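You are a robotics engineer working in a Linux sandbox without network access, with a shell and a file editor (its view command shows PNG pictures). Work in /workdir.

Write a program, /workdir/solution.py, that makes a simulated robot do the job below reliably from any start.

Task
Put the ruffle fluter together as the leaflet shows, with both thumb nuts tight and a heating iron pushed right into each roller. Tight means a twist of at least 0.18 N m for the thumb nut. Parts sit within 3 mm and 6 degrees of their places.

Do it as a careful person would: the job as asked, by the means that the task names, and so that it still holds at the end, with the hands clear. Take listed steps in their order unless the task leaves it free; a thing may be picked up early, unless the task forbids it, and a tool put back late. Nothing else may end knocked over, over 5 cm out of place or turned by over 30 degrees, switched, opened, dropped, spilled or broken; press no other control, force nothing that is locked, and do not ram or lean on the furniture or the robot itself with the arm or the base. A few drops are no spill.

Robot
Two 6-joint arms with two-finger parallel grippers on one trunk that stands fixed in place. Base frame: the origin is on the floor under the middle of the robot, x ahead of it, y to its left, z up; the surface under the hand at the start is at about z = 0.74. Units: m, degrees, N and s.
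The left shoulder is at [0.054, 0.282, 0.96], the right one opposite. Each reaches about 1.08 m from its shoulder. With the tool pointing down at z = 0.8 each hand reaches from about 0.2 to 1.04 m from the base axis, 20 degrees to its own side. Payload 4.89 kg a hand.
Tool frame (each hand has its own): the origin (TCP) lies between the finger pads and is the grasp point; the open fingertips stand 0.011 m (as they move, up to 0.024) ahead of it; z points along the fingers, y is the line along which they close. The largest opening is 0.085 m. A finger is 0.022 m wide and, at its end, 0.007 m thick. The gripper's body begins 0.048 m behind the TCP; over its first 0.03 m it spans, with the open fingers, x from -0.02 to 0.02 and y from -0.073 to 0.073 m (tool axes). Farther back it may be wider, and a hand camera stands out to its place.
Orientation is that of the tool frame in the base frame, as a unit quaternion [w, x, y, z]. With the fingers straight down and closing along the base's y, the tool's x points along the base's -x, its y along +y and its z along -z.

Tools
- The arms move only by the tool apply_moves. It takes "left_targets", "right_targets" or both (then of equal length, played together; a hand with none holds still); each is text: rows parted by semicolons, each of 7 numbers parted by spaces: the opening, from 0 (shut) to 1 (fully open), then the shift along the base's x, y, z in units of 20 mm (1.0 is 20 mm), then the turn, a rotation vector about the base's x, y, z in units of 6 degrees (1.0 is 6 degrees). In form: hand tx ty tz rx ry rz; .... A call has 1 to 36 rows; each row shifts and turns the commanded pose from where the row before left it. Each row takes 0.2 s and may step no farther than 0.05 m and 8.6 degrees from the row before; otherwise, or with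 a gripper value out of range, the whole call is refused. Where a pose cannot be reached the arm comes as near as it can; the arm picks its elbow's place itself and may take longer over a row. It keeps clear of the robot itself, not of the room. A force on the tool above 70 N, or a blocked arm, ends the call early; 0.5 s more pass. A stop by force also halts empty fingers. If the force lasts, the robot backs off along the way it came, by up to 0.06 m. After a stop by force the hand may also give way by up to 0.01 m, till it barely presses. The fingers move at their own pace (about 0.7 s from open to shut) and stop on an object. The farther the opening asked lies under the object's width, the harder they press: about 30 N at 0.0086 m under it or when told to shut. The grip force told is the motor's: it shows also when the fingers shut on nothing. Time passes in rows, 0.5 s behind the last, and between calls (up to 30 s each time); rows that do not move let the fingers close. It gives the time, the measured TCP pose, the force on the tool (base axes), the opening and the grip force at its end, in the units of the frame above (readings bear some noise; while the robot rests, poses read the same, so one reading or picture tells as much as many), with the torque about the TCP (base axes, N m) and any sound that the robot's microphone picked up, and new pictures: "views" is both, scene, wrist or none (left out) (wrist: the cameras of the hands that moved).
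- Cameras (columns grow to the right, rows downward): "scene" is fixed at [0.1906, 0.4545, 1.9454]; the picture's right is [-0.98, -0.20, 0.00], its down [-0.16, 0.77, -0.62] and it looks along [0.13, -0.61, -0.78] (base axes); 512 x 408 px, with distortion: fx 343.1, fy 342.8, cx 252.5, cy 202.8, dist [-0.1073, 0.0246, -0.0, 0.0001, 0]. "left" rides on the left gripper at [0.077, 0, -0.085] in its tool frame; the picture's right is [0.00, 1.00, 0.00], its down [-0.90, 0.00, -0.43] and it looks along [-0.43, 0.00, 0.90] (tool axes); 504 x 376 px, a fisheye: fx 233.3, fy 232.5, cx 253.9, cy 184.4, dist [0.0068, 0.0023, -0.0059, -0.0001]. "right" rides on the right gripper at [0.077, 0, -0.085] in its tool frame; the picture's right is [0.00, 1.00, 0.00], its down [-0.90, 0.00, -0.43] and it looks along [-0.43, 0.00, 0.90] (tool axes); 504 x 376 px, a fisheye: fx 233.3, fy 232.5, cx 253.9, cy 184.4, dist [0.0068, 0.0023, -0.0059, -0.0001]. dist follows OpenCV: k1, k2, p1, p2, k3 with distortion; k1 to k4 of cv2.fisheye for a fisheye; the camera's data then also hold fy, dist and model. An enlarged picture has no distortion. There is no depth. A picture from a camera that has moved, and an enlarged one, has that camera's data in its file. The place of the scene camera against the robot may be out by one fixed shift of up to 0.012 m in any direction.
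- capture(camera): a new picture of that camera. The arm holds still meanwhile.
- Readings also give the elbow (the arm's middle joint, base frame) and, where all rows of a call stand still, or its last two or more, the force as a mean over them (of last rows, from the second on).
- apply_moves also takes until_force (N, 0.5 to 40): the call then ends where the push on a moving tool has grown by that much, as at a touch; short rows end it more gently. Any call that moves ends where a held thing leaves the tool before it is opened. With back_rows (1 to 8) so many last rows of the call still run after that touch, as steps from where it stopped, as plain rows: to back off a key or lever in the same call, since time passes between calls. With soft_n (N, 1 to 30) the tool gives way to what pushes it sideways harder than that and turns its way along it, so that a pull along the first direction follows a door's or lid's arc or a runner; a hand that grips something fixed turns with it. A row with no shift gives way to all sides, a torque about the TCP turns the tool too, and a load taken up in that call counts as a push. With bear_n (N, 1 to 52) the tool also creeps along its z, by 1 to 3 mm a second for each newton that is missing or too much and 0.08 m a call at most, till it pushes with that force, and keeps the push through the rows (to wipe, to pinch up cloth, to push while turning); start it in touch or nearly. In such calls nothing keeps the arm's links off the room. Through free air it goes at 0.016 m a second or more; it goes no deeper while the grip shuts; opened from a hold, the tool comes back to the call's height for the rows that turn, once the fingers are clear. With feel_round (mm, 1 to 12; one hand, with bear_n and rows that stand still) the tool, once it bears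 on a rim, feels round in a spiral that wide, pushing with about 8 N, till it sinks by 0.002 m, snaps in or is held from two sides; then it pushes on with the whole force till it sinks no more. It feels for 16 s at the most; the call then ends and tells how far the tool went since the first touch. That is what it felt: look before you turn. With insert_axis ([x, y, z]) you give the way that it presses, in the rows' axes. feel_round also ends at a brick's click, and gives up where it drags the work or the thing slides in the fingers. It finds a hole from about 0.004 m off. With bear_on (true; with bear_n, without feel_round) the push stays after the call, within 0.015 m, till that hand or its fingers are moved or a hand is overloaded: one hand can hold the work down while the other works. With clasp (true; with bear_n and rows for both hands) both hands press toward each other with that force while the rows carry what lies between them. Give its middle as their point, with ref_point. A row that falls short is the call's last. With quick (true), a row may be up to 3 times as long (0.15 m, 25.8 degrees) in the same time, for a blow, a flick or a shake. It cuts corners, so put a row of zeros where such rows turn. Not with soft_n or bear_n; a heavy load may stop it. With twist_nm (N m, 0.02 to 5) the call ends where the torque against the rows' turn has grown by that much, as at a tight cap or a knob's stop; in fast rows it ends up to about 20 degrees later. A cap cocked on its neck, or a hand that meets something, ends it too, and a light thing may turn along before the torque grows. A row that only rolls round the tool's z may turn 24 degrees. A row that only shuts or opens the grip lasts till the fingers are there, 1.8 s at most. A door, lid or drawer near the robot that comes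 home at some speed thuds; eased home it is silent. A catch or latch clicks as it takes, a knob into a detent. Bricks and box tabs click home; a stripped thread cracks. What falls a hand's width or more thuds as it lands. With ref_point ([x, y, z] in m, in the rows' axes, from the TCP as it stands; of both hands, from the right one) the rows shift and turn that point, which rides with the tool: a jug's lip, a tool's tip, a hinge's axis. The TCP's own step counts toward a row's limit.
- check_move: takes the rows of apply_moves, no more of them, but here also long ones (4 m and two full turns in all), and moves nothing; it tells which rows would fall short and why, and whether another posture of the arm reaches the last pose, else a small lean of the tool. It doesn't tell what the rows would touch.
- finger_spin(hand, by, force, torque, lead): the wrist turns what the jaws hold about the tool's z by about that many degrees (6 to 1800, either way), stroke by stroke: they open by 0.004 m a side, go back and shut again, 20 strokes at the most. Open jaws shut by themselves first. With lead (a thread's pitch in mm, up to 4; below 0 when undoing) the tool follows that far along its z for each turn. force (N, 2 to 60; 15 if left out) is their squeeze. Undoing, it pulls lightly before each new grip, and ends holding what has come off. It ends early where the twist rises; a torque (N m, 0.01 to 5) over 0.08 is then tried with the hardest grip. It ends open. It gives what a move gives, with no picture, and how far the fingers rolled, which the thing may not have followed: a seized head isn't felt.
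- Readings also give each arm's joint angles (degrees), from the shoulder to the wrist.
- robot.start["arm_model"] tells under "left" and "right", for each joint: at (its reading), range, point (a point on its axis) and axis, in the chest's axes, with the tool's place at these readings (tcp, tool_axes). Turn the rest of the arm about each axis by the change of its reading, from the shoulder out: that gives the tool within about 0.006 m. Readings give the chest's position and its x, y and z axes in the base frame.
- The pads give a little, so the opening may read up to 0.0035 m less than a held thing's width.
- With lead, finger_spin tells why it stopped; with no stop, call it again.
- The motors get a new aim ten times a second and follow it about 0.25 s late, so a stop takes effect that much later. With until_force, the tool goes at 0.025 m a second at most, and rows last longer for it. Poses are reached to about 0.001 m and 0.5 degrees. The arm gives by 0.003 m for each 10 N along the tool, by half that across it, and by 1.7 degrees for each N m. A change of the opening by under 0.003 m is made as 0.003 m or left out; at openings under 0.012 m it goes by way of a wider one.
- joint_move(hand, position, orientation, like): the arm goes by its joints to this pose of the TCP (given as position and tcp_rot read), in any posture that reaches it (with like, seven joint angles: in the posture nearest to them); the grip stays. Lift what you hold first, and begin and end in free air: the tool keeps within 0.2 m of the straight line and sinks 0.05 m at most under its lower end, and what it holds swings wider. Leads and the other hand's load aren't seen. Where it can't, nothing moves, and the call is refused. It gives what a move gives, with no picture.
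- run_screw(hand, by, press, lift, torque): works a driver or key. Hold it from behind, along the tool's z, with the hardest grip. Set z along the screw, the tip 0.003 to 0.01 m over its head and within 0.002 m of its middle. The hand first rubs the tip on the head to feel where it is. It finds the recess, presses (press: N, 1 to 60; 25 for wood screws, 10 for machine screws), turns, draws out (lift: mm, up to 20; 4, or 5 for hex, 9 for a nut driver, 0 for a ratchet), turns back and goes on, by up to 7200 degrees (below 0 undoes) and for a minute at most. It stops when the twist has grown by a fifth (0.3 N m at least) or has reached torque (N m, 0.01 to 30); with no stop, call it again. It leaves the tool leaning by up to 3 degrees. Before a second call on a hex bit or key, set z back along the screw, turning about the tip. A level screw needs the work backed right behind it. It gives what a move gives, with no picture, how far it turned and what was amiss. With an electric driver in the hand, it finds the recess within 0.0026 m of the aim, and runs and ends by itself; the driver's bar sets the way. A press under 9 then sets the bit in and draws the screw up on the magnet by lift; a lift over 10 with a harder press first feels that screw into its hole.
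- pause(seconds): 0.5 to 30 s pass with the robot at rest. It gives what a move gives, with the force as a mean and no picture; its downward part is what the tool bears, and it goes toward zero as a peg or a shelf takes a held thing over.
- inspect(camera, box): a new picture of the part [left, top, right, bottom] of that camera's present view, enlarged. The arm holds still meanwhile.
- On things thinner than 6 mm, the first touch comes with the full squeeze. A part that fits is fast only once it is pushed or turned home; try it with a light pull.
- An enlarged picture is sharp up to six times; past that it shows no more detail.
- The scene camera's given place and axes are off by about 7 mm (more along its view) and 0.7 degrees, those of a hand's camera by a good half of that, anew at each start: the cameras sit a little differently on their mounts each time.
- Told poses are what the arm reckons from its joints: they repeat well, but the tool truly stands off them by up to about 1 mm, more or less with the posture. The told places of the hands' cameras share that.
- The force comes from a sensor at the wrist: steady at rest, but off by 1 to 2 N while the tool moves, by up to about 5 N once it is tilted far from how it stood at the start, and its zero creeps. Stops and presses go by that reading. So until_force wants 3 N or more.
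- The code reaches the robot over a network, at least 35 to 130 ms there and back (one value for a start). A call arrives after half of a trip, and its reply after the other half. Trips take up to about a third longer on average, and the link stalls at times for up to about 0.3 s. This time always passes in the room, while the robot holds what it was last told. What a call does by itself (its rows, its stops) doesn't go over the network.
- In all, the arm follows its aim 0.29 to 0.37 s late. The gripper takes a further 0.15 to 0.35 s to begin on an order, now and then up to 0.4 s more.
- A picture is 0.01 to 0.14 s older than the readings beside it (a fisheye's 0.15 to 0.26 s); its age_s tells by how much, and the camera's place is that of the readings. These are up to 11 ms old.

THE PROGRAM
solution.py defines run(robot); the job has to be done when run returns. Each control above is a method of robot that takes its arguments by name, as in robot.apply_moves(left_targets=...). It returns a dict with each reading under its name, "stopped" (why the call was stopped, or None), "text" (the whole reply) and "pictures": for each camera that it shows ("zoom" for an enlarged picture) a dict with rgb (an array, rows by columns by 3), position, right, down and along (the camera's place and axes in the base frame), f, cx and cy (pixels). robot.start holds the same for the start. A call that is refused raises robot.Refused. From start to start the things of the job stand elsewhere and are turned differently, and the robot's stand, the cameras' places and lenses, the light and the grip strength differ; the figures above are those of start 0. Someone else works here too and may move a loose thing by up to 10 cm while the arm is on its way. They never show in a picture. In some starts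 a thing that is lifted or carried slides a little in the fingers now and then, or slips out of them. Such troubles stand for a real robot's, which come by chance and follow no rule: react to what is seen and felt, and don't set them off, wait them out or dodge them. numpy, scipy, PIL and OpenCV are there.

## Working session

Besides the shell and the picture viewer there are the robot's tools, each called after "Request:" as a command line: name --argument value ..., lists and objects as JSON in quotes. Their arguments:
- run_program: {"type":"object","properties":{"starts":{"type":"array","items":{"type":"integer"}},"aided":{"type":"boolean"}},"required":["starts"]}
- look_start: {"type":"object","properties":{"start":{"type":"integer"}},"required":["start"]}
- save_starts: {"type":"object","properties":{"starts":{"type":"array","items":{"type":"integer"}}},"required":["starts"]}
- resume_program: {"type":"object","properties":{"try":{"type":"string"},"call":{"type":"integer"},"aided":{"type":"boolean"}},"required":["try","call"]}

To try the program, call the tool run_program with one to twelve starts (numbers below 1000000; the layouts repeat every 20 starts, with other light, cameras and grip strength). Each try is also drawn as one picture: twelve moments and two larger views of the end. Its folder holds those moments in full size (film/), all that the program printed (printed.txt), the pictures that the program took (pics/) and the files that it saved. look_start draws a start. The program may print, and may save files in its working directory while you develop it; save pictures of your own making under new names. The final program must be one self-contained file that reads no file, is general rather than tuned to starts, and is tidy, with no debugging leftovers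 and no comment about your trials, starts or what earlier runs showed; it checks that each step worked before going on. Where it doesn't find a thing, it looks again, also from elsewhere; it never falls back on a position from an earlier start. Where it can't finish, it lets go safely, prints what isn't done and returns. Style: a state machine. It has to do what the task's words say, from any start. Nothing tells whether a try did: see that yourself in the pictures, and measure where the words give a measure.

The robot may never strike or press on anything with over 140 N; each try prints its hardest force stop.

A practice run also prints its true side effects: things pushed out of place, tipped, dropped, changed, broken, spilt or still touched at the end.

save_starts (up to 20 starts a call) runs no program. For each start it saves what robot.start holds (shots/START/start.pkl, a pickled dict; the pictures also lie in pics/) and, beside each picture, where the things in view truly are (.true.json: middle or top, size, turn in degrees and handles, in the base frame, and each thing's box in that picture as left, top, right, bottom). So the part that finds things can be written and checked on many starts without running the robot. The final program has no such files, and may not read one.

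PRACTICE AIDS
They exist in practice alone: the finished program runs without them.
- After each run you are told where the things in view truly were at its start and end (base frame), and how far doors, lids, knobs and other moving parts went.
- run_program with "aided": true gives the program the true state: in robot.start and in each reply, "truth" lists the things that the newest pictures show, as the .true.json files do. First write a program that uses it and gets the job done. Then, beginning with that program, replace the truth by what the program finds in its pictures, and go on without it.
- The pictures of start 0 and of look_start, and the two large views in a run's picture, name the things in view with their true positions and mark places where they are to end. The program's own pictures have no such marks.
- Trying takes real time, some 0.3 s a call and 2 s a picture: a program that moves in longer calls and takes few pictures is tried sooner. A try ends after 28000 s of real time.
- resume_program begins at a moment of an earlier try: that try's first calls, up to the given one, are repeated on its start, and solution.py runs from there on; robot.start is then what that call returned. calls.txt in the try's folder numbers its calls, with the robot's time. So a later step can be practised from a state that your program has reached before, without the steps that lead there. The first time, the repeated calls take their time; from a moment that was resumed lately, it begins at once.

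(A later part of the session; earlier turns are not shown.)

```bash
cd /workdir; cat src/h_job.py
```

```text
# ---------------------------------------------------------------- the job

SQUEEZE = 9 * MM        # how far under a part's width the fingers are driven
TIGHT = 0.28            # N m, for a thumb nut
PITCH = 1.0             # mm, of the studs
MOST_MOVES = 16         # moves and setbacks for one step


class State(enum.Enum):
    SURVEY = enum.auto()
    SEEK = enum.auto()
    CHOOSE = enum.auto()
    PICK = enum.auto()
    CARRY = enum.auto()
    LINE_UP = enum.auto()
    INSERT = enum.auto()
    CENTRE = enum.auto()
    TIGHTEN = enum.auto()
    LET_GO = enum.auto()
    CHECK = enum.auto()
    RECOVER = enum.auto()
    FINISH = enum.auto()
    END = enum.auto()


class Job:
    """The state machine. Each state is a method of its name, which gives the next state."""

    def __init__(self, robot):
        self.robot, self.scene = robot, Scene()
        self.hands = Hands(robot, self.scene)
        self.surveyor, self.planner = Surveyor(self.hands), Planner(self.hands)
        self.plan = None
        self.grasp = None       # the pose of the held part in the tool's axes
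        self.fluter = None      # the pose of the frame as the working hand last saw it
        self.lost = None        # a part that is no longer where it was last known
        self.driven = None      # the name of the step whose part the hand has just driven home
        self.moves = self.tries = 0

    def run(self):
        state = State.SURVEY
        while state is not State.END:
            try:
                state = getattr(self, state.name.lower())()
            except (Trouble, self.robot.Refused) as trouble:
                print(f"{state.name}: {trouble}")
                self.moves += 1
                state = (State.END if state is State.FINISH
                         else State.FINISH if self.moves > MOST_MOVES + 3 else State.RECOVER)
        undone = [step.name for step in self.scene.undone]
        print("Not done: " + ", ".join(undone) if undone else "The fluter is put together.")

    # ---- what the states share

    @property
    def arm(self):
        return self.plan.arm

    @property
    def load(self):
        return [(self.plan.thing.kind.shape, self.grasp)]

    @property
    def way_in(self):
        return self.fluter[:3, :3] @ self.plan.goal.way_in

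    @property
    def held_pose(self):
        """The held part's pose in the fluter's axes."""
        return inverse(self.fluter) @ self.arm.pose @ self.grasp

    @property
    def actual_grip(self):
        return replace(self.plan.grip, tool=inverse(self.grasp))

    def holding(self):
        return self.grasp is not None and -4.5 * MM < self.arm.opening - self.plan.grip.width < 2 * MM

    def tool_for(self, before):
        """The tool pose that puts the held part that far before its goal."""
        return self.fluter @ self.plan.goal.before(before) @ inverse(self.grasp)

    def short_of_goal(self):
        return self.plan.goal.short_by(self.held_pose)

    def frame_in(self, view):
        """The frame's pose as that picture shows it; the hand's own errors drop out against it."""
        known, hiders = self.scene.frame.pose, view.hiders
        view.hiders = [body for body in hiders if body[0] is not FRAME.shape]
        fit = best_fit([view], FRAME.shape, [known], (1.5, 1.5, 0, 0, 0, 0), tries=1)
        view.hiders = hiders
        return fit.pose if fit.share > 0.5 and gap(fit.pose, known)[0] < 3 * MM else known

    def seen_on_way(self, view):
        """Measures how far the part has got on the way to its goal. Gives whether it shows there."""
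        thing, goal = self.plan.thing, self.plan.goal
        self.fluter = self.frame_in(view)
        starts = [self.fluter @ goal.before(distance) @ spin for distance in np.arange(-2 * MM, goal.lead_in, 2 * MM)
                  for spin in (all_round(X) if thing.kind is CRANK else [np.eye(4)])]
        fit = best_fit([view], thing.kind.shape, starts, (*(1 + 2 * abs(goal.way_in)), 3, 3, 3),
                       axes=self.fluter[:3, :3], tries=4)
        if fit.share > 0.45:
            pose = inverse(self.fluter) @ fit.pose
            if goal.is_under_way(pose):
                pose[:3, 3] = goal.before(goal.short_by(pose))[:3, 3]
            thing.pose = self.scene.frame.pose @ pose
        return fit.share > 0.45

    def see_held(self):
        """Measures how the part lies in the fingers."""
        arm, plan, kind = self.arm, self.plan, self.plan.thing.kind
        arm.rest()
        if not self.holding():
            raise Trouble(f"the {kind.name} has slipped out")
        held = Thing(kind, arm.pose @ self.grasp)
        view = self.hands.look(arm, held.hull, 15 * MM)
        fit = in_fingers(view, held, arm.pose, 0.02 if self.tries % 2 else 0.2)
        if fit.share < 0.35:
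            raise Trouble(f"the {kind.name} does not show in the fingers")
        self.grasp = inverse(arm.pose) @ fit.pose
        distance, angle = gap(self.actual_grip.tool, plan.grip.tool)
        if distance > 5 * MM or angle > 6:
            cost, plan.stand_off = self.planner.putting(arm, plan.thing, self.actual_grip, plan.goal)
            if np.isinf(cost):
                raise Trouble(f"the {kind.name} has slid too far in the fingers")

    def lay_down(self):
        """Lays the held part on a free spot, or else on what is under it."""
        arm, plan = self.arm, self.plan
        rest = self.moves <= MOST_MOVES + 1 and self.planner.rest_for_held(arm, plan.thing, self.actual_grip)
        if rest:
            plan.goal = rest
            self.hands.travel(arm, self.tool_for(rest.lead_in), self.load)
        arm.feel(at_height(arm.pose, self.scene.level), 5)

    def release(self, back):
        """Opens the fingers and draws them off in that direction."""
        arm, plan = self.arm, self.plan
        plan.thing.pose, self.grasp = arm.pose @ self.grasp, None
        arm.set_opening(max(arm.opening, plan.grip.width + LET_GO))
        arm.go(moved(arm.pose, back * 0.03), step=0.015)

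    # ---- the states

    def survey(self):
        self.surveyor.survey()
        return State.CHOOSE

    def seek(self):
        lost, self.lost = self.lost, None
        self.surveyor.seek(lost.kind, lost.middle)
        return State.SURVEY if self.scene.lacks(lost.kind) else State.CHOOSE

    def choose(self):
        """Ticks off the present step if its part is home, or else plans the next move towards it."""
        scene, self.plan = self.scene, None
        if not scene.undone:
            return State.FINISH
        step = scene.undone[0]
        for thing in scene.on_the_way(step):
            home = any(variant.is_home(scene.in_fluter(thing)) for variant in step.variants())
            if home and (step.may_slide or self.driven == step.name):
                scene.loose.remove(thing)
                scene.fitted[step] = Thing(step.kind, scene.frame.pose @ step.place)
                self.moves = 0
                return State.CHOOSE
        if self.moves >= MOST_MOVES:
            return State.FINISH
        self.moves += 1
        self.plan, self.driven = self.planner.next_move(step), None
        return State.PICK

    def pick(self):
        arm, thing, grip = self.arm, self.plan.thing, self.plan.grip
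        shape, known = thing.kind.shape, thing.pose
        under_way = self.plan.goal.is_under_way(self.scene.in_fluter(thing))
        arm.asked = min(self.plan.opening, FULL_OPENING)
        self.hands.travel(arm, known @ grip.tool @ shift(z=-HOVER))
        view = self.hands.look(arm, thing.middle, shape.radius + 12 * MM, without=thing)
        self.fluter, self.tries = self.scene.frame.pose, 0
        if under_way:
            self.seen_on_way(view)
        else:
            fit = best_fit([view], shape, [known], FLAT, 6 * MM)
            if fit.share < 0.45:
                raise Trouble(f"the {thing.kind.name} is not where it was seen")
            thing.pose = fit.pose
        distance, angle = gap(known, thing.pose)
        if distance > 4 * MM or angle > 7 and thing.kind is not NUT:
            return State.CHOOSE
        pose = self.fluter @ self.scene.in_fluter(thing)
        tool = pose @ grip.tool
        arm.go(tool @ shift(z=-0.8 * HOVER), step=0.01)
        if arm.feel(tool, 6):
            arm.go(tool @ shift(z=-HOVER), step=0.01)
            raise Trouble(f"the fingers met something on their way to the {thing.kind.name}")
        arm.trim(tool)
        arm.set_opening(grip.width - SQUEEZE)
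        self.grasp = inverse(arm.pose) @ pose
        self.grasp = moved(self.grasp, (inverse(grip.tool) - self.grasp)[:3, 3] * Y)
        self.scene.loose.remove(thing)
        if not self.holding():
            raise Trouble(f"the fingers did not shut on the {thing.kind.name}")
        if under_way:
            return State.INSERT
        arm.go(moved(arm.pose, 0.03 * Z), step=0.01)
        return State.CARRY

    def carry(self):
        self.see_held()
        self.hands.travel(self.arm, self.tool_for(self.plan.goal.lead_in + 4 * MM), self.load)
        return State.LINE_UP

    def line_up(self):
        arm, goal = self.arm, self.plan.goal
        self.see_held()
        if goal.name != FREE_SPOT:
            held = Thing(goal.kind, arm.pose @ self.grasp)
            view = self.hands.look(arm, held.middle, max(goal.kind.shape.radius + 8 * MM, 40 * MM))
            view.hiders.append(held.body)
            self.fluter = self.frame_in(view)
        arm.trim(self.tool_for(goal.lead_in))
        return State.INSERT

    def insert(self):
        arm, goal, stand_off = self.arm, self.plan.goal, self.plan.stand_off
        enough = 10 * MM if goal.screwed else stand_off + (6 if goal.may_slide else 2.5) * MM
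        aim = self.tool_for(stand_off or -6 * MM)
        arm.feel(aim, 8)
        if self.holding() and self.short_of_goal() > enough and not goal.may_slide and goal.kind is not IRON:
            arm.wriggle(self.way_in)
        if not self.holding():
            raise Trouble(f"the {goal.kind.name} has slipped out")
        if self.short_of_goal() < enough:
            return State.TIGHTEN if goal.screwed else State.CENTRE if goal.centred else State.LET_GO
        self.tries += 1
        arm.go(moved(arm.pose, (self.short_of_goal() - goal.lead_in - 2 * MM) * self.way_in), step=0.01)
        if self.tries > 3:
            raise Trouble(f"the {goal.kind.name} does not go in")
        return State.LINE_UP

    def centre(self):
        """Feels for both ends of a roller's play and leaves it midway, so that the next bearings pass its barrel."""
        arm, along = self.arm, self.fluter[:3, 0]
        start, ends = moved(arm.pose, 0.5 * MM * Z), []
        for side in (1, -1):
            arm.move(moved(start, side * 6 * MM * along), step=0.6 * MM, until_force=4)
            ends.append((arm.pose - start)[:3, 3] @ along)
        arm.trim(moved(start, np.mean(ends) * along), 0.25 * MM)
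        return State.LET_GO

    def tighten(self):
        """Takes the nut anew, square to its stud, and spins it down until the twist is reached."""
        arm, plan = self.arm, self.plan
        short = self.short_of_goal()
        arm.set_opening(plan.grip.width + LET_GO)
        self.grasp = inverse(plan.grip.tool)
        arm.trim(self.tool_for(short))
        if not any(arm.spin(TIGHT, PITCH) for _ in range(5)):
            raise Trouble("the thumb nut does not get tight")
        return State.LET_GO

    def let_go(self):
        self.scene.loose.append(self.plan.thing)
        self.driven = self.plan.goal.name
        self.release(-self.way_in)
        return State.CHECK

    def check(self):
        """Measures where the part has come to rest. A bearing that stays up sits on the barrel of a
        roller, which then has to be centred again."""
        scene, goal, thing = self.scene, self.plan.goal, self.plan.thing
        thing.pose = scene.frame.pose @ goal.place
        views = self.hands.looks_at(thing, 0.2, 0.025, [self.way_in])
        if not any(self.seen_on_way(view) for view in itertools.islice(views, 3)):
            raise Trouble(f"the {thing.kind.name} is not to be seen in its place")
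        rollers = [step for step in scene.fitted if step.centred]
        if rollers and goal.may_slide and thing.kind is not BUFFER and goal.short_by(scene.in_fluter(thing)) > 8 * MM:
            scene.loose.append(scene.fitted.pop(rollers[-1]))
        return State.CHOOSE

    def recover(self):
        """Frees the hand, and notes where the part that it was after has to be sought."""
        if self.grasp is not None:
            self.arm.rest()
            under_way = self.plan.goal.is_under_way(self.held_pose)
            if self.holding() and not under_way:
                self.lay_down()
            self.release(-self.way_in if under_way else Z)
        if self.plan:
            self.lost, self.plan = self.plan.thing, None
            if self.lost in self.scene.loose:
                self.scene.loose.remove(self.lost)
        return State.FINISH if self.moves >= MOST_MOVES else State.SEEK if self.lost else State.SURVEY

    def finish(self):
        for arm in self.hands.arms:
            self.hands.park(arm)
        return State.END


def run(robot):
    Job(robot).run()
```

```bash
cd /workdir; cat src/ff_survey.py src/g_plan.py
```

```text
# ---------------------------------------------------------------- finding the parts

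FLAT = (3, 3, 0, 0, 0, 6)    # leeway of a thing whose height and tilt are known
LYING = (3, 3, 0.5, 0.3, 0.3, 6)
ANYHOW = (4, 4, 8, 8, 8, 8)
MAYBE, LIKELY, SURE = 0.42, 0.5, 0.7    # quality of a find


def lying_on(kind, up, level, middle, yaw):
    return shift(middle[0], middle[1], level) @ turn(Z, yaw) @ kind.resting(up)


def all_yaws(kind, up, rough):
    if kind is NUT and up[2]:
        return [0]
    return np.arange(0, 360, np.degrees(2.2 * rough / kind.shape.radius))


def likeliest(things):
    return max(things, key=lambda thing: thing.quality)


def find(views, kind, *arguments, **options):
    """The best of the fits as a thing. Its quality tells of its edges, its colour and how much of it shows."""
    def rated(fit):
        shown = views[0].inside(views[0].project(carry(fit.pose, kind.shape.ribs))).mean()
        quality = 0.65 * fit.share + 0.35 * np.mean([view.stands_out(kind, fit.pose) for view in views])
        return Thing(kind, fit.pose, quality * min(1, 0.55 + shown / 2))

    return likeliest(map(rated, fits_from(views, kind.shape, *arguments, **options)))


def in_fingers(view, held, tool, doubt):
    """Fits a held part, which may have sunk or turned between the pads. One picture tells little of
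    depth, so that a level shift is believed only if it fits better by `doubt`."""
    closing, pads, shape = tool[:3, 1], carry(tool, (0, 0, 0.015)), held.kind.end_on or held.kind.shape
    level = unit(np.cross(Z, closing))
    down, step = np.cross(level, closing), np.degrees(2 * MM / np.linalg.norm(held.hull - pads, axis=1).max())
    pivot = {"axes": np.column_stack([level, closing, down]), "centre": pads}
    fit = best_fit([view], shape, [held.pose], (0, 0.5, 3, 1, 5, 1), **pivot)
    for shifts, gain in (([0], 0.03), ((-6, -3, 0, 3, 6), doubt)):
        starts = [moved(swung(held.pose, pads, closing, k * step), (x * level + z * down) * MM)
                  for k in range(-7, 8) for x in shifts for z in range(-4, 11, 2)]
        if fit.share + gain < 0.9:
            other = best_fit([view], shape, starts, (max(shifts), 0.5, 3, 1, 5, 1), tries=6, **pivot)
            fit = other if other.share > fit.share + gain else fit
    return fit


def shaken(views, thing):
    """Tries starts all round a thing's pose, as long as that gives a better one."""
    step = np.degrees(3 * MM / thing.kind.shape.radius)
    for _ in range(3):
        middle, across = thing.middle, np.cross(Z, thing.pose[:3, 0]) + 1e-6
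        starts = [moved(swung(swung(thing.pose, middle, across, pitch * step), middle, Z, yaw * step), up * 4 * MM * Z)
                  for yaw in range(-2, 3) for pitch in range(-2, 3) for up in (-1, 0, 1)]
        last, thing = thing, likeliest([thing, find(views, thing.kind, starts, ANYHOW, 6 * MM, tries=8)])
        if thing.quality < last.quality + 0.02:
            break
    return thing


def with_crank(views, roller):
    """The roller as the crank roller, if a crank shows at one of its ends."""
    for view in views:
        view.hiders.append(roller.body)
    starts = [roller.pose @ end @ spin for end in END_FOR_END for spin in all_round(X, 6)]
    crank = find(views, CRANK_ARM, starts, (1, 1, 1, 4, 1, 1), axes=roller.pose[:3, :3], tries=6)
    for view in views:
        view.hiders.pop()
    if crank.quality < MAYBE:
        return roller
    start = min(starts, key=lambda pose: gap(pose, crank.pose)[1])
    return Thing(CRANK, refine(views, CRANK.shape, start, (1, 1, 1, 4, 1, 1), 2 * MM, start[:3, :3]), roller.quality)


def search(view, kind, level, ups, known=(), ground=None):
    """Fits the kind, lying on that level, to each patch of its colour and about its size."""
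    shape = kind.shape
    narrow, wide, long = np.sort(shape.size)
    slender, rough = long > 2 * wide, max(1.5 * MM, shape.radius / 25)
    for middle, direction, length, width in view.patches(kind.tints, level + shape.size[2] / 2, 2 * long, known):
        if length < 0.45 * long or width < 0.3 * narrow or ground and ground.depth(middle) > wide / 2 + 15 * MM:
            continue
        lengthwise = direction + np.array([[0, -3, 3], [180, 177, 183]])
        yield likeliest(find([view], kind, [lying_on(kind, up, level, middle, yaw) for yaw in yaws],
                             LYING, abs(length - long) / 2 + 0.25 * wide, rough) for up in ups
                        for yaws in (lengthwise if slender and length > 1.8 * width else [all_yaws(kind, up, rough)]))


class Surveyor:
    """Looks over the table and enters what it finds in the scene."""

    # Each round looks from other places: the shift of the tiles, the slant and the azimuth.
    ROUNDS = (((0, 0), 5, 0), ((-0.06, 0.07), 15, 45), ((0.05, -0.07), 15, -45))

    def __init__(self, hands):
        self.hands, self.scene = hands, hands.scene
        self.rounds = 0

    def survey(self):
        """Finds all loose parts anew."""
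        scene, again = self.scene, self.scene.workplace is not None
        views = self.take_tiles()
        if not scene.frame:
            self.measure_frame(views)
        scene.loose = []
        scene.ground = Ground(views, scene.level, scene.bodies(), scene.ground)
        kinds = (CRANK, PLAIN, YOKE, FEED, IRON, NUT, HALF, DOUBLE, BUFFER)
        for kind in kinds:
            self.take_in(kind, self.lying_as_usual(views, kind))
        self.find_rack(views)
        if again and any(map(scene.lacks, kinds)):
            frame_views = self.circle_frame(self.hands.nearest_first(scene.frame.middle)[0])
            for kind in kinds:
                self.take_in(kind, self.fallen(views + frame_views, frame_views, kind))
        scene.ground = Ground(views, scene.level, scene.bodies(), scene.ground)
        if not again:
            scene.workplace = scene.ground.outline(np.vstack([thing.hull for thing in scene.things()]))

    def seek(self, kind, point):
        """Looks round a point for a part that has left it."""
        scene, point = self.scene, np.array([*point[:2], self.scene.level + 0.02])
        arms, frame_views = self.hands.nearest_first(point), []
        views = [self.hands.look_about(arms, point, 0.15, 0.38, *side) for side in ((5, 0), (25, 60), (25, -60))]
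        self.take_in(kind, self.lying_as_usual(views, kind))
        if scene.lacks(kind) and np.linalg.norm(point - scene.frame.middle) < 0.2:
            frame_views = self.circle_frame(arms[0])
        self.take_in(kind, self.fallen(views + frame_views, frame_views, kind))

    def take_tiles(self):
        (dx, dy), slant, azimuth = self.ROUNDS[self.rounds % len(self.ROUNDS)]
        self.rounds += 1
        views = []
        for arm, rows in zip(self.hands.arms, ((-0.31, -0.07), (0.41, 0.17))):
            own = []
            for x, y in (*((x, rows[0]) for x in (0.43, 0.67, 0.91)), *((x, rows[1]) for x in (0.91, 0.67, 0.43))):
                point = np.array([x + dx, y + dy, self.scene.level + 0.01])
                own.append(self.hands.look_about([arm], point, 0.15, 0.4, slant, azimuth))
            if arm.sight.table_colour is None:
                arm.sight.learn_colour(own)
            views += own
        return views

    def circle_frame(self, arm):
        sides = (0.26, 25, 90), (0.28, 5, 45), (0.26, 42, 0), (0.28, 5, -45), (0.26, 25, -90)
        return [self.hands.look_about([arm], self.scene.frame.middle, 0.115, *side) for side in sides]

    def measure_frame(self, views):
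        """Finds the frame, and by it how each camera sits on its hand."""
        scene = self.scene
        found = [thing for view in views for thing in search(view, FRAME, scene.level, [Z])]
        if not found:
            raise Trouble("the frame is not to be seen")
        try:
            rough = likeliest(found).pose
            scene.frame = Thing(FRAME, shift(*rough[:2, 3], scene.level) @ turn(Z, heading(rough[:3, 0])))
            scene.ground = Ground(views, scene.level, scene.bodies())
            poses = {}
            for arm in self.hands.nearest_first(scene.frame.middle):
                close_views = self.circle_frame(arm)
                for view in close_views:
                    view.hiders = [view.gripper]
                poses[arm] = calibrate(close_views, scene.frame.pose)
            scene.frame = Thing(FRAME, between(*poses.values(), 0.5))
            for arm, pose in poses.items():
                arm.sight.offset = (scene.frame.pose - pose)[:3, 3]
        except Trouble:
            scene.frame = None
            raise

    def on_levels(self, views, kind, levels, ups):
        """What may be a part of that kind that lies so high above the table, the best first."""
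        scene, found = self.scene, []
        alike = [thing.body for thing in scene.things() if set(thing.kind.tints) & set(kind.tints)]
        for view, level in itertools.product(views, levels):
            view.hiders = [view.gripper, *scene.bodies()]
            found += search(view, PLAIN if kind is CRANK else kind, scene.level + level * MM, ups, alike, scene.ground)
        return sorted(found, key=lambda thing: -thing.quality)

    def lying_as_usual(self, views, kind):
        yield from self.on_levels(views, kind, [{IRON: 27, PLAIN: 15, CRANK: 15}.get(kind, 0)], kind.ups[:kind.usual])

    def fallen(self, views, frame_views, kind):
        """What may be a part that has fallen into the frame, or lies any way up on the table or the plate."""
        scene = self.scene
        for view in frame_views:
            view.hiders = [view.gripper, *scene.bodies()]
        for step in [step for step in scene.undone if step.kind is kind][:2] if frame_views else ():
            starts = [scene.frame.pose @ step.before(distance) for distance in np.arange(0, step.lead_in, 2 * MM)]
            fit = best_fit(frame_views, kind.shape, starts, (1, 1, 2, 4, 4, 4))
            if fit.share > 0.55:
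                yield Thing(kind, fit.pose, measured=True)
        yield from self.on_levels(views, kind, (0, 12), kind.ups)

    def take_in(self, kind, guesses):
        """Enters the guesses that prove true, until no part of the kind is lacking."""
        scene, looked_at = self.scene, []
        for thing in guesses if scene.lacks(kind) else ():
            if thing.quality < MAYBE or not scene.has_room(thing):
                continue
            if not thing.measured and (thing.quality < SURE or kind in (CRANK, PLAIN, IRON)):
                if len(looked_at) > 3 or any(thing.distance(other, MM) < 0 for other in looked_at):
                    continue
                looked_at.append(thing)
                thing = self.examine(thing)
            if thing.quality > LIKELY and scene.has_room(thing) and scene.lacks(thing.kind):
                scene.loose.append(thing)
            if not scene.lacks(kind):
                break

    def examine(self, guess):
        """Measures a thing close up, from above and from its side."""
        kind, level, middle = guess.kind, self.scene.level, guess.middle
        shape, slender = kind.shape, kind in (PLAIN, IRON)
        views = [next(self.hands.looks_at(guess, 0.2 + shape.radius / 2, 0.045 if slender else 0.02, ways))
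                 for ways in ([X, Y] * 3, [Z] + [guess.pose[:3, 0]] * 3 * slender)]
        if slender:
            flat = likeliest(find(views[:1], kind, [swung(guess.pose, middle, Z, end + yaw) for yaw in np.arange(-9, 10, 1.5)],
                                  (4, 4, 8, 0, 0, 4), 20 * MM, 2 * MM, tries=4) for end in (0, 180))
            middle, across = flat.middle, np.cross(Z, flat.pose[:3, 0])
            starts = [moved(swung(flat.pose, middle, across, pitch), (level + height * MM - middle[2]) * Z)
                      for height in range(5, 52, 4) for pitch in range(-12, 13, 3)]
            thing = find(views, kind, starts, ANYHOW, 12 * MM, 2 * MM, tries=5)
        else:
            thing = likeliest(find(views, kind, [lying_on(kind, up, level + z, middle, yaw)
                                                 for yaw in all_yaws(kind, up, 1.5 * MM) for z in (0, 12 * MM)],
                                   ANYHOW, 10 * MM) for up in kind.ups)
        thing = shaken(views, thing)
        return with_crank(views, thing) if kind is PLAIN else thing

    def find_rack(self, views):
        """The rack has the table's colour; it is sought under the things that lie up in the air."""
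        scene, starts = self.scene, [self.scene.rack.pose] if self.scene.rack else []
        for thing in scene.loose:
            if thing.kind in (PLAIN, CRANK, IRON) and thing.pose[2, 3] > scene.level + 0.03:
                base = at_height(shift(*thing.pose[:3, 3]), scene.level) @ turn(Z, heading(thing.pose[:3, 0]))
                slots = ((51, 52.3), (51, 97.5)) if thing.kind is IRON else ((0, 0), (0, -60))
                starts += [base @ shift(x * MM) @ end @ shift(y=-y * MM) for x, y in slots for end in END_FOR_END]
        if starts:
            middle = np.median([start[:3, 3] for start in starts], axis=0)
            near = sorted(views, key=lambda view: np.linalg.norm(view.project(middle) - view.centre))[:3]
            for view in near:
                view.hiders = [view.gripper, *scene.bodies(without=scene.rack)]
            scene.rack = Thing(RACK, best_fit(near, RACK.shape, starts, FLAT, 8 * MM, 2 * MM).pose)


# ---------------------------------------------------------------- planning a move

HOVER = 35 * MM      # how far before a part the hand stops to look at it
LET_GO = 7 * MM      # how much the fingers open to let go
FREE_SPOT = "free spot"


@dataclass
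class Plan:
    arm: Arm
    thing: Thing
    grip: Grip
    opening: float      # of the fingers on their way to the part
    goal: Step
    stand_off: float    # how far before its place the part is let go
    cost: float


def tightness(room, slack):
    """The cost of little room round the hand and of little slack in the arm's reach."""
    if room < 2 * MM or slack < 4 * MM:
        return np.inf
    return 0.12 * max(0, 9 - room / MM) ** 2 + 0.08 * max(0, 40 - slack / MM)


class Planner:
    """Chooses a hand and a grip with which a part can be both taken and put in its place."""

    def __init__(self, hands):
        self.arms, self.scene = hands.arms, hands.scene

    def taking(self, arm, thing, grip):
        """The cost of taking the thing by that grip, and the opening with which to come."""
        tool = thing.pose @ grip.tool
        way_in = [tool @ shift(z=-back) for back in (0, HOVER / 2, HOVER)]
        way_out = [moved(tool, up * Z) for up in (0, 0.02, 0.045, 0.09)]
        slack = min(arm.slack(pose) for pose in way_in + way_out)
        if np.isinf(tightness(1, slack)):
            return np.inf, 0
        room = self.scene.clearance([body for pose in way_out for body in arm.bodies(pose, grip.width)], 9 * MM, thing)
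        options = []
        for spare in (12 * MM, 7 * MM):
            bodies = [body for pose in way_in for body in arm.bodies(pose, grip.width + spare)]
            own = separation(*bodies[0], *thing.body, 4 * MM) > 2.5 * MM
            options.append((tightness(own * self.scene.clearance(bodies, room, thing), slack) + (spare < 0.01) * 1.5,
                            grip.width + spare))
        return min(options)

    def putting(self, arm, thing, grip, goal):
        """The cost of putting the thing in that place by that grip, and the stand-off at which to let go."""
        frame = self.scene.frame.pose
        tool, back = frame @ goal.place @ grip.tool, -frame[:3, :3] @ goal.way_in
        slack = min(arm.slack(pose) for pose in (tool, moved(tool, back * goal.lead_in + 0.05 * Z)))
        if goal.screwed:
            slack = min(slack, (100 - abs(arm.linkage(tool)[2])) * MM)
        offsets = [*np.arange(goal.lead_in, goal.may_slide + 2 * MM, -0.015), *np.arange(goal.may_slide, -MM / 2, -2 * MM)]
        options, room = [(np.inf, 0)], 9 * MM
        for offset in offsets:
            if np.isinf(tightness(room, slack)):
                break
            pose = moved(tool, back * offset)
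            bodies = [arm.bodies(pose, grip.width)[0], *arm.bodies(pose, grip.width + LET_GO)]
            room = self.scene.clearance(bodies, room, thing)
            if offset < goal.may_slide + MM / 2:
                options.append((tightness(room, slack) + 0.2 * offset / MM, offset))
        return min(options)

    def plan(self, thing, goals):
        """The cheapest way to bring the thing to one of the goals, or None."""
        grips = thing.kind.grips
        tools = np.array([grip.tool for grip in grips])
        taken = thing.pose @ tools
        put = self.scene.frame.pose @ np.array([goal.place for goal in goals])[:, None] @ tools
        tilt_taken, tilt_put = (np.degrees(np.arccos(np.clip(-poses[..., 2, 2], -1, 1))) for poses in (taken, put))
        least = ((tilt_taken / 25) ** 2 + (tilt_put / 25) ** 2 + [grip.cost for grip in grips]
                 + np.array([[goal.cost] for goal in goals]))
        least[(np.maximum(tilt_taken, tilt_put) > 62) | (tilt_put > [[3 if goal.screwed else 90] for goal in goals])] = np.inf
        takings, puttings, chosen = {}, {}, None
        for g, k in zip(*np.unravel_index(np.argsort(least, axis=None), least.shape)):
            if least[g, k] >= (chosen.cost - 0.3 if chosen else np.inf):
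                break
            for arm in self.arms:
                if (arm, k) not in takings:
                    takings[arm, k] = self.taking(arm, thing, grips[k])
                cost, opening = takings[arm, k]
                cost += least[g, k]
                if cost < (chosen.cost if chosen else np.inf):
                    key = arm, grips[k].width, *np.round(put[g, k].ravel() / MM).astype(int)
                    if key not in puttings:
                        puttings[key] = self.putting(arm, thing, grips[k], goals[g])
                    extra, stand_off = puttings[key]
                    if cost + extra < (chosen.cost if chosen else np.inf):
                        chosen = Plan(arm, thing, grips[k], opening, goals[g], stand_off, cost + extra)
        return chosen

    def places_for(self, step, thing):
        """The ways in which the thing may go into the step's place. The crank may hang askew at first."""
        begun = [variant for variant in step.variants() if variant.is_under_way(self.scene.in_fluter(thing))]
        if step.kind is CRANK and not begun:
            return [replace(step, place=step.place @ turn(X, roll), cost=abs(roll)) for roll in range(-180, 180, 15)]
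        return begun[:1] or step.variants()

    def rests_for(self, kind, spot, step=None):
        """Ways to lay a part on a spot; cheapest are those that leave it the right way up for the step."""
        wanted = [(step.place @ twin)[2, :3] for twin in kind.twins] if step else kind.ups[:kind.usual]
        spins = all_round(X) if kind in (PLAIN, IRON) else [np.eye(4)]
        to_frame = inverse(self.scene.frame.pose)
        return [Step(FREE_SPOT, kind, to_frame @ lying_on(kind, up, self.scene.level, spot, yaw) @ spin, 30 * MM, 2 * MM,
                     cost=min(angle_between(up, good) for good in wanted) / 3)
                for up in kind.ups for yaw in range(0, 360, 45) for spin in spins]

    def rest_for_held(self, arm, thing, grip):
        """A place on the table for a part that is already held by that grip, or None."""
        for spot in itertools.islice(self.scene.free_spots(thing), 3):
            rests = self.rests_for(thing.kind, spot)
            tilts = [angle_between(-Z, (rest.place @ grip.tool)[:3, 2]) for rest in rests]
            costs = {rest: rest.cost + (tilt / 25) ** 2 + self.putting(arm, thing, grip, rest)[0]
                     for rest, tilt in zip(rests, tilts) if tilt < min(tilts) + 30}
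            if np.isfinite(min(costs.values())):
                return min(costs, key=costs.get)
        return None

    def set_aside(self, thing, step=None):
        for spot in itertools.islice(self.scene.free_spots(thing), 3):
            plan = self.plan(thing, self.rests_for(thing.kind, spot, step))
            if plan:
                return plan
        return None

    def next_move(self, step):
        """The next move towards the step: the step itself, or what makes way for it."""
        def cheapest(plans):
            return min(filter(None, plans), key=lambda plan: plan.cost, default=None)

        scene = self.scene
        parts = scene.on_the_way(step) or [thing for thing in scene.loose if thing.kind is step.kind]
        others = [thing for thing in scene.loose if thing.kind is not step.kind]
        if not parts:
            raise Trouble(f"no {step.kind.name} is to be seen")
        placed = Thing(step.kind, scene.frame.pose @ step.place)
        neighbours = (other for other in others for part in parts if other.distance(part, 0.05) < 0.04)
        plan = (cheapest(self.set_aside(other) for other in others if other.distance(placed, 0.03) < 0.015)
                or cheapest(self.plan(part, self.places_for(step, part)) for part in parts)
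                or cheapest(self.set_aside(part, step) for part in parts)
                or cheapest(self.set_aside(other) for other in neighbours))
        if not plan:
            raise Trouble(f"the {step.kind.name} cannot be taken where it lies")
        return plan
```

```bash
cd /workdir; cat src/cc_kinds.py src/f_scene.py
```

```text
# ---------------------------------------------------------------- the parts and their order

@dataclass
class Grip:
    """A way to hold a part: the tool's pose in the part's axes."""
    tool: np.ndarray
    width: float
    cost: float


@dataclass(eq=False)
class Kind:
    name: str
    shape: Shape
    tints: tuple
    ups: tuple = (Z,)             # the part's directions that can point up at rest
    usual: int = 1                # so many of these are likely
    twins: tuple = (np.eye(4),)   # moves that leave the part as it was
    grips: tuple = ()
    untinted: Shape = None        # a piece of it that shows none of its tints
    end_on: Shape = None          # the shape with more weight on its tip, for a look along it

    def resting(self, up):
        """The part with that direction up, standing on the origin."""
        axis = np.cross(up, Z)
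        pose = turn(axis if axis.any() else X, angle_between(up, Z)) @ shift(*-self.shape.middle)
        return moved(pose, (0, 0, -carry(pose, self.shape.hull)[:, 2].min()))


def grips_across(closings, width, centre, depths, cost=0.0):
    """Grips that close along those directions and come from all round. `depths` tell how far the
    fingertips pass the centre, the firmest first."""
    grips = []
    for closing, angle, depth in itertools.product(closings, range(0, 360, 15), depths):
        approach = carry(turn(closing, angle), Z if abs(closing[2]) < 1e-6 else np.cross(X, closing))
        place = np.multiply(centre, MM) + approach * (depth * MM - tip_reach(width * MM))
        grips.append(Grip(make_pose(np.column_stack([np.cross(closing, approach), closing, approach]), place),
                          width * MM, cost + 0.4 * (depths[0] - depth)))
    return grips


def all_round(axis, step=15):
    return [turn(axis, angle) for angle in range(0, 360, step)]


def radial(axis):
    return [carry(spin, Y) for spin in all_round(axis)]


def slider_kind(name, tint, height, below, above):
    middle = (0, 0, height / 2)
    axes = (X, Y, Z) if below == above else (Z,)
    return Kind(name, slider_shape(height, below, above), (tint,),
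                ups=(Z, X, Y) if below == above else (Z, -Z, X, Y), usual=1 if below == above else 2,
                twins=(np.eye(4), *(shift(z=height / 2 * MM) @ turn(axis, 180) @ shift(z=-height / 2 * MM)
                                    for axis in axes)),
                grips=grips_across((X, -X), 18.8, middle, (4.5, 2, 0))
                + grips_across((Y, -Y), 31.9, middle, (4.5, 2, 0), cost=1)
                + grips_across((Z, -Z), height, middle, (4.5, 2, 0), cost=2))


END_FOR_END = (np.eye(4), turn(Z, 180))
BARREL_GRIPS = grips_across(radial(X), 29, (0, 0, 0), (9, 6))

FRAME = Kind("frame", frame_shape(3), ("green",))
RACK = Kind("rack", rack_shape(), ("table",))
HALF = slider_kind("half bearing", "copper", 16, False, True)
DOUBLE = slider_kind("double bearing", "grey", 30, True, True)
BUFFER = slider_kind("rubber buffer", "red", 14, False, False)
CRANK_ARM = Kind("crank", roller_shape(barrel=False, crank=True), ("green", "grey", "brown"))
CRANK = Kind("crank roller", roller_shape(crank=True), ("brass",), grips=BARREL_GRIPS)
PLAIN = Kind("plain roller", roller_shape(), ("brass",), grips=BARREL_GRIPS,
             twins=[flip @ spin for flip in END_FOR_END for spin in all_round(X)])
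YOKE = Kind("yoke", yoke_shape(), ("green", "brass"), twins=END_FOR_END,
            grips=grips_across((Y, -Y), 14, (0, 0, 16.5), (5.5, 3.5)))
NUT = Kind("thumb nut", nut_shape(), ("brass",), ups=(Z, -Z, X), twins=all_round(Z),
           grips=grips_across(radial(Z), 25.4, (0, 0, 10), (5, 3)) + grips_across((Z, -Z), 16, (0, 0, 8), (5, 2), cost=2))
FEED = Kind("feed block", feed_shape(), ("brown", "grey", "brass"), ups=(Z, Y, X, -Z), twins=END_FOR_END,
            grips=grips_across((X, -X), 71.8, (0, 0, 27), (0, -4, -8))
            + grips_across((Y, -Y), 29.8, (0, 0, 27), (0, -4, -8), cost=1))
# An iron is best held so that the camera looks along it from behind the handle.
IRON = Kind("heating iron", iron_shape(), ("grey",), twins=all_round(X),
            untinted=iron_shape(with_rod=False), end_on=iron_shape(tip_spacing=0.5),
            grips=[replace(grip, cost=grip.cost + (angle_between(grip.tool[:3, 0], -X) > 90) * 8
                           + abs(angle_between(grip.tool[:3, 2], X) - 60) / 3)
                   for grip in grips_across(radial(X), 13.9, (-14.5, 0, 0), (7, 4, 1.5))])


@dataclass(eq=False)
class Step:
    """A part and its place in the fluter's axes."""
    name: str
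    kind: Kind
    place: np.ndarray
    lead_in: float            # how far before its place the part is lined up
    may_slide: float = 0.0    # how far before its place it may be let go
    way_in: np.ndarray = field(default_factory=lambda: -Z)
    screwed: bool = False
    centred: bool = False
    cost: float = 0.0         # what a move to this place leaves to be done

    def before(self, distance):
        return moved(self.place, -distance * self.way_in)

    def short_by(self, pose):
        """How far a part at that pose has yet to go."""
        return (self.place - pose)[:3, 3] @ self.way_in

    def is_under_way(self, pose):
        """Whether a part at that pose is in its place or on the way into it."""
        distance, angle = gap(self.before(np.clip(self.short_by(pose), 0, self.lead_in - 5 * MM)), pose)
        return distance < 2.5 * MM and angle < 9

    def is_home(self, pose):
        distance, angle = gap(self.place, pose)
        return distance < 2.5 * MM and angle < 5

    def variants(self):
        return [replace(self, place=self.place @ twin) for twin in self.kind.twins]


def leaflet_steps():
    def at(x, y, z):
        return shift(x * MM, y * MM, z * MM)

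    def pair(name, kind, y, z, lead_in, may_slide=0, spin=np.eye(4)):
        return [Step(f"{side} {name}", kind, at(x, y, z) @ spin, lead_in * MM, may_slide * MM, screwed=kind is NUT)
                for side, x in (("left", -FORK), ("right", FORK))]

    return [
        *pair("lower half bearing", HALF, 0, 34, 102, 34),
        Step("crank roller", CRANK, at(0, 0, 49.8), 25 * MM, centred=True),
        *pair("double bearing", DOUBLE, 0, 50, 86, 14),
        Step("plain roller", PLAIN, at(0, 0, 79.8), 25 * MM, centred=True),
        *pair("upper half bearing", HALF, 0, 96, 56, 18, turn(X, 180)),
        *pair("rubber buffer", BUFFER, 0, 96, 40, 6),
        Step("yoke", YOKE, at(0, 0, 110), 27 * MM),
        *pair("thumb nut", NUT, STUD, 117, 32),
        Step("feed block", FEED, at(0, -45, 12), 26 * MM),
        Step("lower heating iron", IRON, at(-71.8, 0, 49.8), 108 * MM, way_in=X),
        Step("upper heating iron", IRON, at(-71.8, 0, 79.8), 108 * MM, way_in=X),
    ]


# ---------------------------------------------------------------- what is on the table

@dataclass(eq=False)
class Thing:
    kind: Kind
    pose: np.ndarray
    quality: float = 1.0      # how well the pictures bore it out
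    measured: bool = False    # seen close up from several sides

    @property
    def body(self):
        return self.kind.shape, self.pose

    @property
    def middle(self):
        return carry(self.pose, self.kind.shape.middle)

    @property
    def hull(self):
        return carry(self.pose, self.kind.shape.hull)

    def distance(self, other, most):
        return separation(*self.body, *other.body, most)


class Ground:
    """A map of the table: where it is free, and how high the unknown things on it may stand."""

    CORNER, CELLS, CELL = np.array([0.2, -0.62]), (200, 250), 5 * MM
    STEEPNESS = (1.75, 3.5)

    def __init__(self, views, level, bodies, earlier=None):
        self.level = level
        steps = np.moveaxis(np.indices(self.CELLS), 0, -1)
        self.places = np.dstack([self.CORNER + steps * self.CELL, np.full(self.CELLS, level)])
        seen, bare, explained = np.zeros((3, *self.CELLS), np.uint8)
        for view in views:
            pixels = view.project(self.places)
            inside = view.inside(pixels)
            columns, rows = np.round(pixels[inside]).astype(int).T
            seen[inside] |= 1 - view.silhouette([view.gripper], 6)[rows, columns]
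            bare[inside] |= view.bare(level)[rows, columns]
            explained[inside] |= view.silhouette(bodies, 10)[rows, columns]
        if earlier:
            bare |= earlier.free & (seen == 0)
        free = cv2.morphologyEx(bare | explained, cv2.MORPH_CLOSE, np.ones((2, 2), np.uint8))
        pieces = cv2.connectedComponents(cv2.morphologyEx(free, cv2.MORPH_OPEN, disc(1)), connectivity=4)[1]
        self.free = pieces == np.bincount(pieces[pieces > 0], minlength=2).argmax()
        self.depths = distance_transform_edt(~self.free, self.CELL)
        table = self.places[self.free & (bare > 0)]
        rise = distance_transform_edt(~self.free, np.multiply(self.STEEPNESS, self.CELL))
        on_or_beyond = self.outline(np.vstack([table, table + X]))
        self.heights = np.where(on_or_beyond & ~self.free, np.minimum(rise + 5 * MM, 0.24), 0)

    def cells(self, points):
        cells = np.round((points[:, :2] - self.CORNER) / self.CELL).astype(np.int32)
        return np.clip(cells, 0, np.subtract(self.CELLS, 1)).astype(np.int32)

    def outline(self, points):
        """The cells within the convex hull of the points."""
        hull = cv2.convexHull(np.ascontiguousarray(self.cells(points)[:, ::-1]))
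        return cv2.fillConvexPoly(np.zeros(self.CELLS, np.uint8), hull, 1) > 0

    def depth(self, point):
        """How far a point is from where the table is free."""
        return self.depths[tuple(self.cells(point[None])[0])]

    def clearance(self, points):
        """The table's level is well known, so that a small gap to it counts for more."""
        heights = self.heights[tuple(self.cells(points).T)]
        above = points[:, 2] - self.level
        return np.where(heights > 0, (above - heights) / 2, 2 * above).min()


class Scene:
    """What is known of the table and the things on it."""

    def __init__(self):
        self.frame = self.rack = self.ground = self.workplace = None
        self.steps, self.loose, self.fitted = leaflet_steps(), [], {}

    @property
    def undone(self):
        return [step for step in self.steps if step not in self.fitted]

    def lacks(self, kind):
        """Whether fewer parts of the kind are known than are still needed."""
        return sum(thing.kind is kind for thing in self.loose) < sum(step.kind is kind for step in self.undone)

    def in_fluter(self, thing):
        """The thing's pose in the fluter's axes."""
        return inverse(self.frame.pose) @ thing.pose

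    def on_the_way(self, step):
        """The loose parts that are in the step's place or on their way into it."""
        return [thing for thing in self.loose if thing.kind is step.kind
                and any(variant.is_under_way(self.in_fluter(thing)) for variant in step.variants())]

    def has_room(self, thing):
        """Whether no known thing takes up the same place."""
        core = carry(thing.pose, (thing.kind.shape.ribs + thing.kind.shape.middle) / 2)
        return all(other.kind.shape.distance(carry(inverse(other.pose), core), MM) > -2 * MM
                   for other in self.things() if other.kind is not RACK and not (thing.kind is IRON and other.kind in (CRANK, PLAIN)))

    @property
    def level(self):
        return self.frame.pose[2, 3] if self.frame else 0.74

    def things(self, without=None):
        return [thing for thing in (self.frame, self.rack, *self.fitted.values(), *self.loose)
                if thing and thing is not without]

    def bodies(self, without=None):
        return [thing.body for thing in self.things(without)]

    def clearance(self, bodies, most, without=None):
        """The bodies' least distance from anything, if it is under `most`."""
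        room = most
        for shape, pose in bodies if self.ground else ():
            room = min(room, self.ground.clearance(carry(pose, shape.ribs)))
            for other in self.bodies(without):
                if room > 0:
                    room = min(room, separation(shape, pose, *other, room))
        return room

    def free_spots(self, thing):
        """Places on the table for the thing, among the other parts; the roomy and near ones first."""
        ground, free = self.ground, self.ground.free.copy()
        for other in self.things(without=thing):
            free &= ~ground.outline(other.hull)
        room = distance_transform_edt(free, ground.CELL) - thing.kind.shape.radius
        off_frame = np.linalg.norm(ground.places - self.frame.middle, axis=2)
        merit = (np.minimum(room, 0.06) + 0.3 * np.minimum(off_frame, 0.2)
                 - 0.05 * np.linalg.norm(ground.places - thing.middle, axis=2)
                 - 0.3 * np.maximum(np.linalg.norm(ground.places - (0.58, 0, self.level), axis=2), 0.2))
        left = self.workplace & (room > 10 * MM)
        while left.any():
            spot = ground.places[left][merit[left].argmax()]
            left &= np.linalg.norm(ground.places - spot, axis=2) > 0.08
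            yield spot


class Hands:
    """The two arms. Only one of them is out over the table at a time."""

    def __init__(self, robot, scene):
        self.arms = [Arm(robot, side) for side in ("right", "left")]
        self.scene = scene

    def route(self, arm, goal, load):
        """Up, across and down, no higher than is needed to pass over everything."""
        def clear(pose):
            bodies = arm.bodies(pose, max(arm.opening, arm.asked)) + [(shape, pose @ grasp) for shape, grasp in load]
            return self.scene.clearance(bodies, 0.02) > 0.014

        def raised(pose):
            return next((above for above in (moved(pose, up * Z) for up in np.arange(0, 0.25, 0.012)) if clear(above)), pose)

        distance, angle = gap(arm.pose, goal)
        if distance < 0.012 and angle < 10:
            return [goal]
        ends = raised(arm.pose), raised(goal)
        for height in self.scene.level + np.arange(0.07, 0.37, 0.02):
            start, end = (at_height(pose, max(height, pose[2, 3])) for pose in ends)
            if all(clear(pose) for pose in arm.way(start, end, 0.02)):
                break
        return [start, end, goal]

    def travel(self, arm, goal, load=()):
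        """Takes the hand to the goal. Its load is a list of shapes with their poses in the tool's axes."""
        for other in self.arms:
            if other is not arm:
                self.park(other)
        arm.go(*self.route(arm, goal, load))

    def park(self, arm):
        if gap(arm.pose, arm.home)[0] > 0.02:
            arm.go(*self.route(arm, arm.home, ()))

    def look(self, arm, points, margin, without=None):
        view = arm.look(points, margin)
        view.hiders = [view.gripper, *self.scene.bodies(without)]
        return view

    def can_stand(self, arm, pose):
        return arm.slack(pose) > 0.01 and self.scene.clearance(arm.bodies(pose, FULL_OPENING), 0.03) > 0.025

    def look_from(self, stands, point, radius, without=None):
        """A picture from the first of the stands (arm, tool pose) that is within reach and clear."""
        for arm, pose in stands:
            if self.can_stand(arm, pose):
                self.travel(arm, pose)
                return self.look(arm, point, radius, without)
        raise Trouble("there is no place to look from")

    def look_about(self, arms, point, radius, distance, slant, azimuth):
        """A picture from that side (see Arm.viewpoint), or from as near to it as a hand gets."""
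        changes = sorted(itertools.product(range(len(arms)), (0, 1, 2), range(0, 61 - slant, 5), (1, 0.7, 0.4, 0)),
                         key=lambda c: 20 * c[0] + 12 * c[1] + c[2] + abs(azimuth) * (1 - c[3]) / 2)
        return self.look_from(((arms[k], arms[k].viewpoint(point, distance + 0.04 * farther, slant + more, azimuth * share))
                               for k, farther, more, share in changes), point, radius)

    def nearest_first(self, point):
        """The arms, the one that has the shorter way to the point first."""
        return sorted(self.arms, key=lambda arm: np.linalg.norm(arm.pose[:3, 3] - point))

    def looks_at(self, thing, distance, margin, ways):
        """Pictures from different sides, first from that which shows most of the thing and of where it
        is along those ways."""
        shape, others = thing.kind.shape, self.scene.bodies(without=thing)
        stands = []
        for (rank, arm), slant, azimuth in itertools.product(enumerate(self.nearest_first(thing.middle)),
                                                             (5, 20, 35, 50), range(-120, 121, 30)):
            pose = arm.viewpoint(thing.middle, distance, slant, azimuth)
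            eye = arm.camera(pose)[:3, 3]
            points = carry(thing.pose, shape.outline(carry(inverse(thing.pose), eye))[0])[::3]
            shown = (~hidden(points, eye, others)).sum()
            across = np.linalg.norm(np.cross(unit(eye - thing.middle), ways), axis=1).prod()
            stands.append((shown * across * 0.75 ** rank * (1 - abs(azimuth) / 900), arm, pose))
        stands, middle = [stand[1:] for stand in sorted(stands, key=lambda stand: -stand[0])], thing.middle
        while True:
            view = self.look_from(stands, middle, shape.radius + margin, without=thing)
            yield view
            stands = [(arm, pose) for arm, pose in stands
                      if angle_between(arm.camera(pose)[:3, 3] - middle, view.eye - middle) > 30]
```

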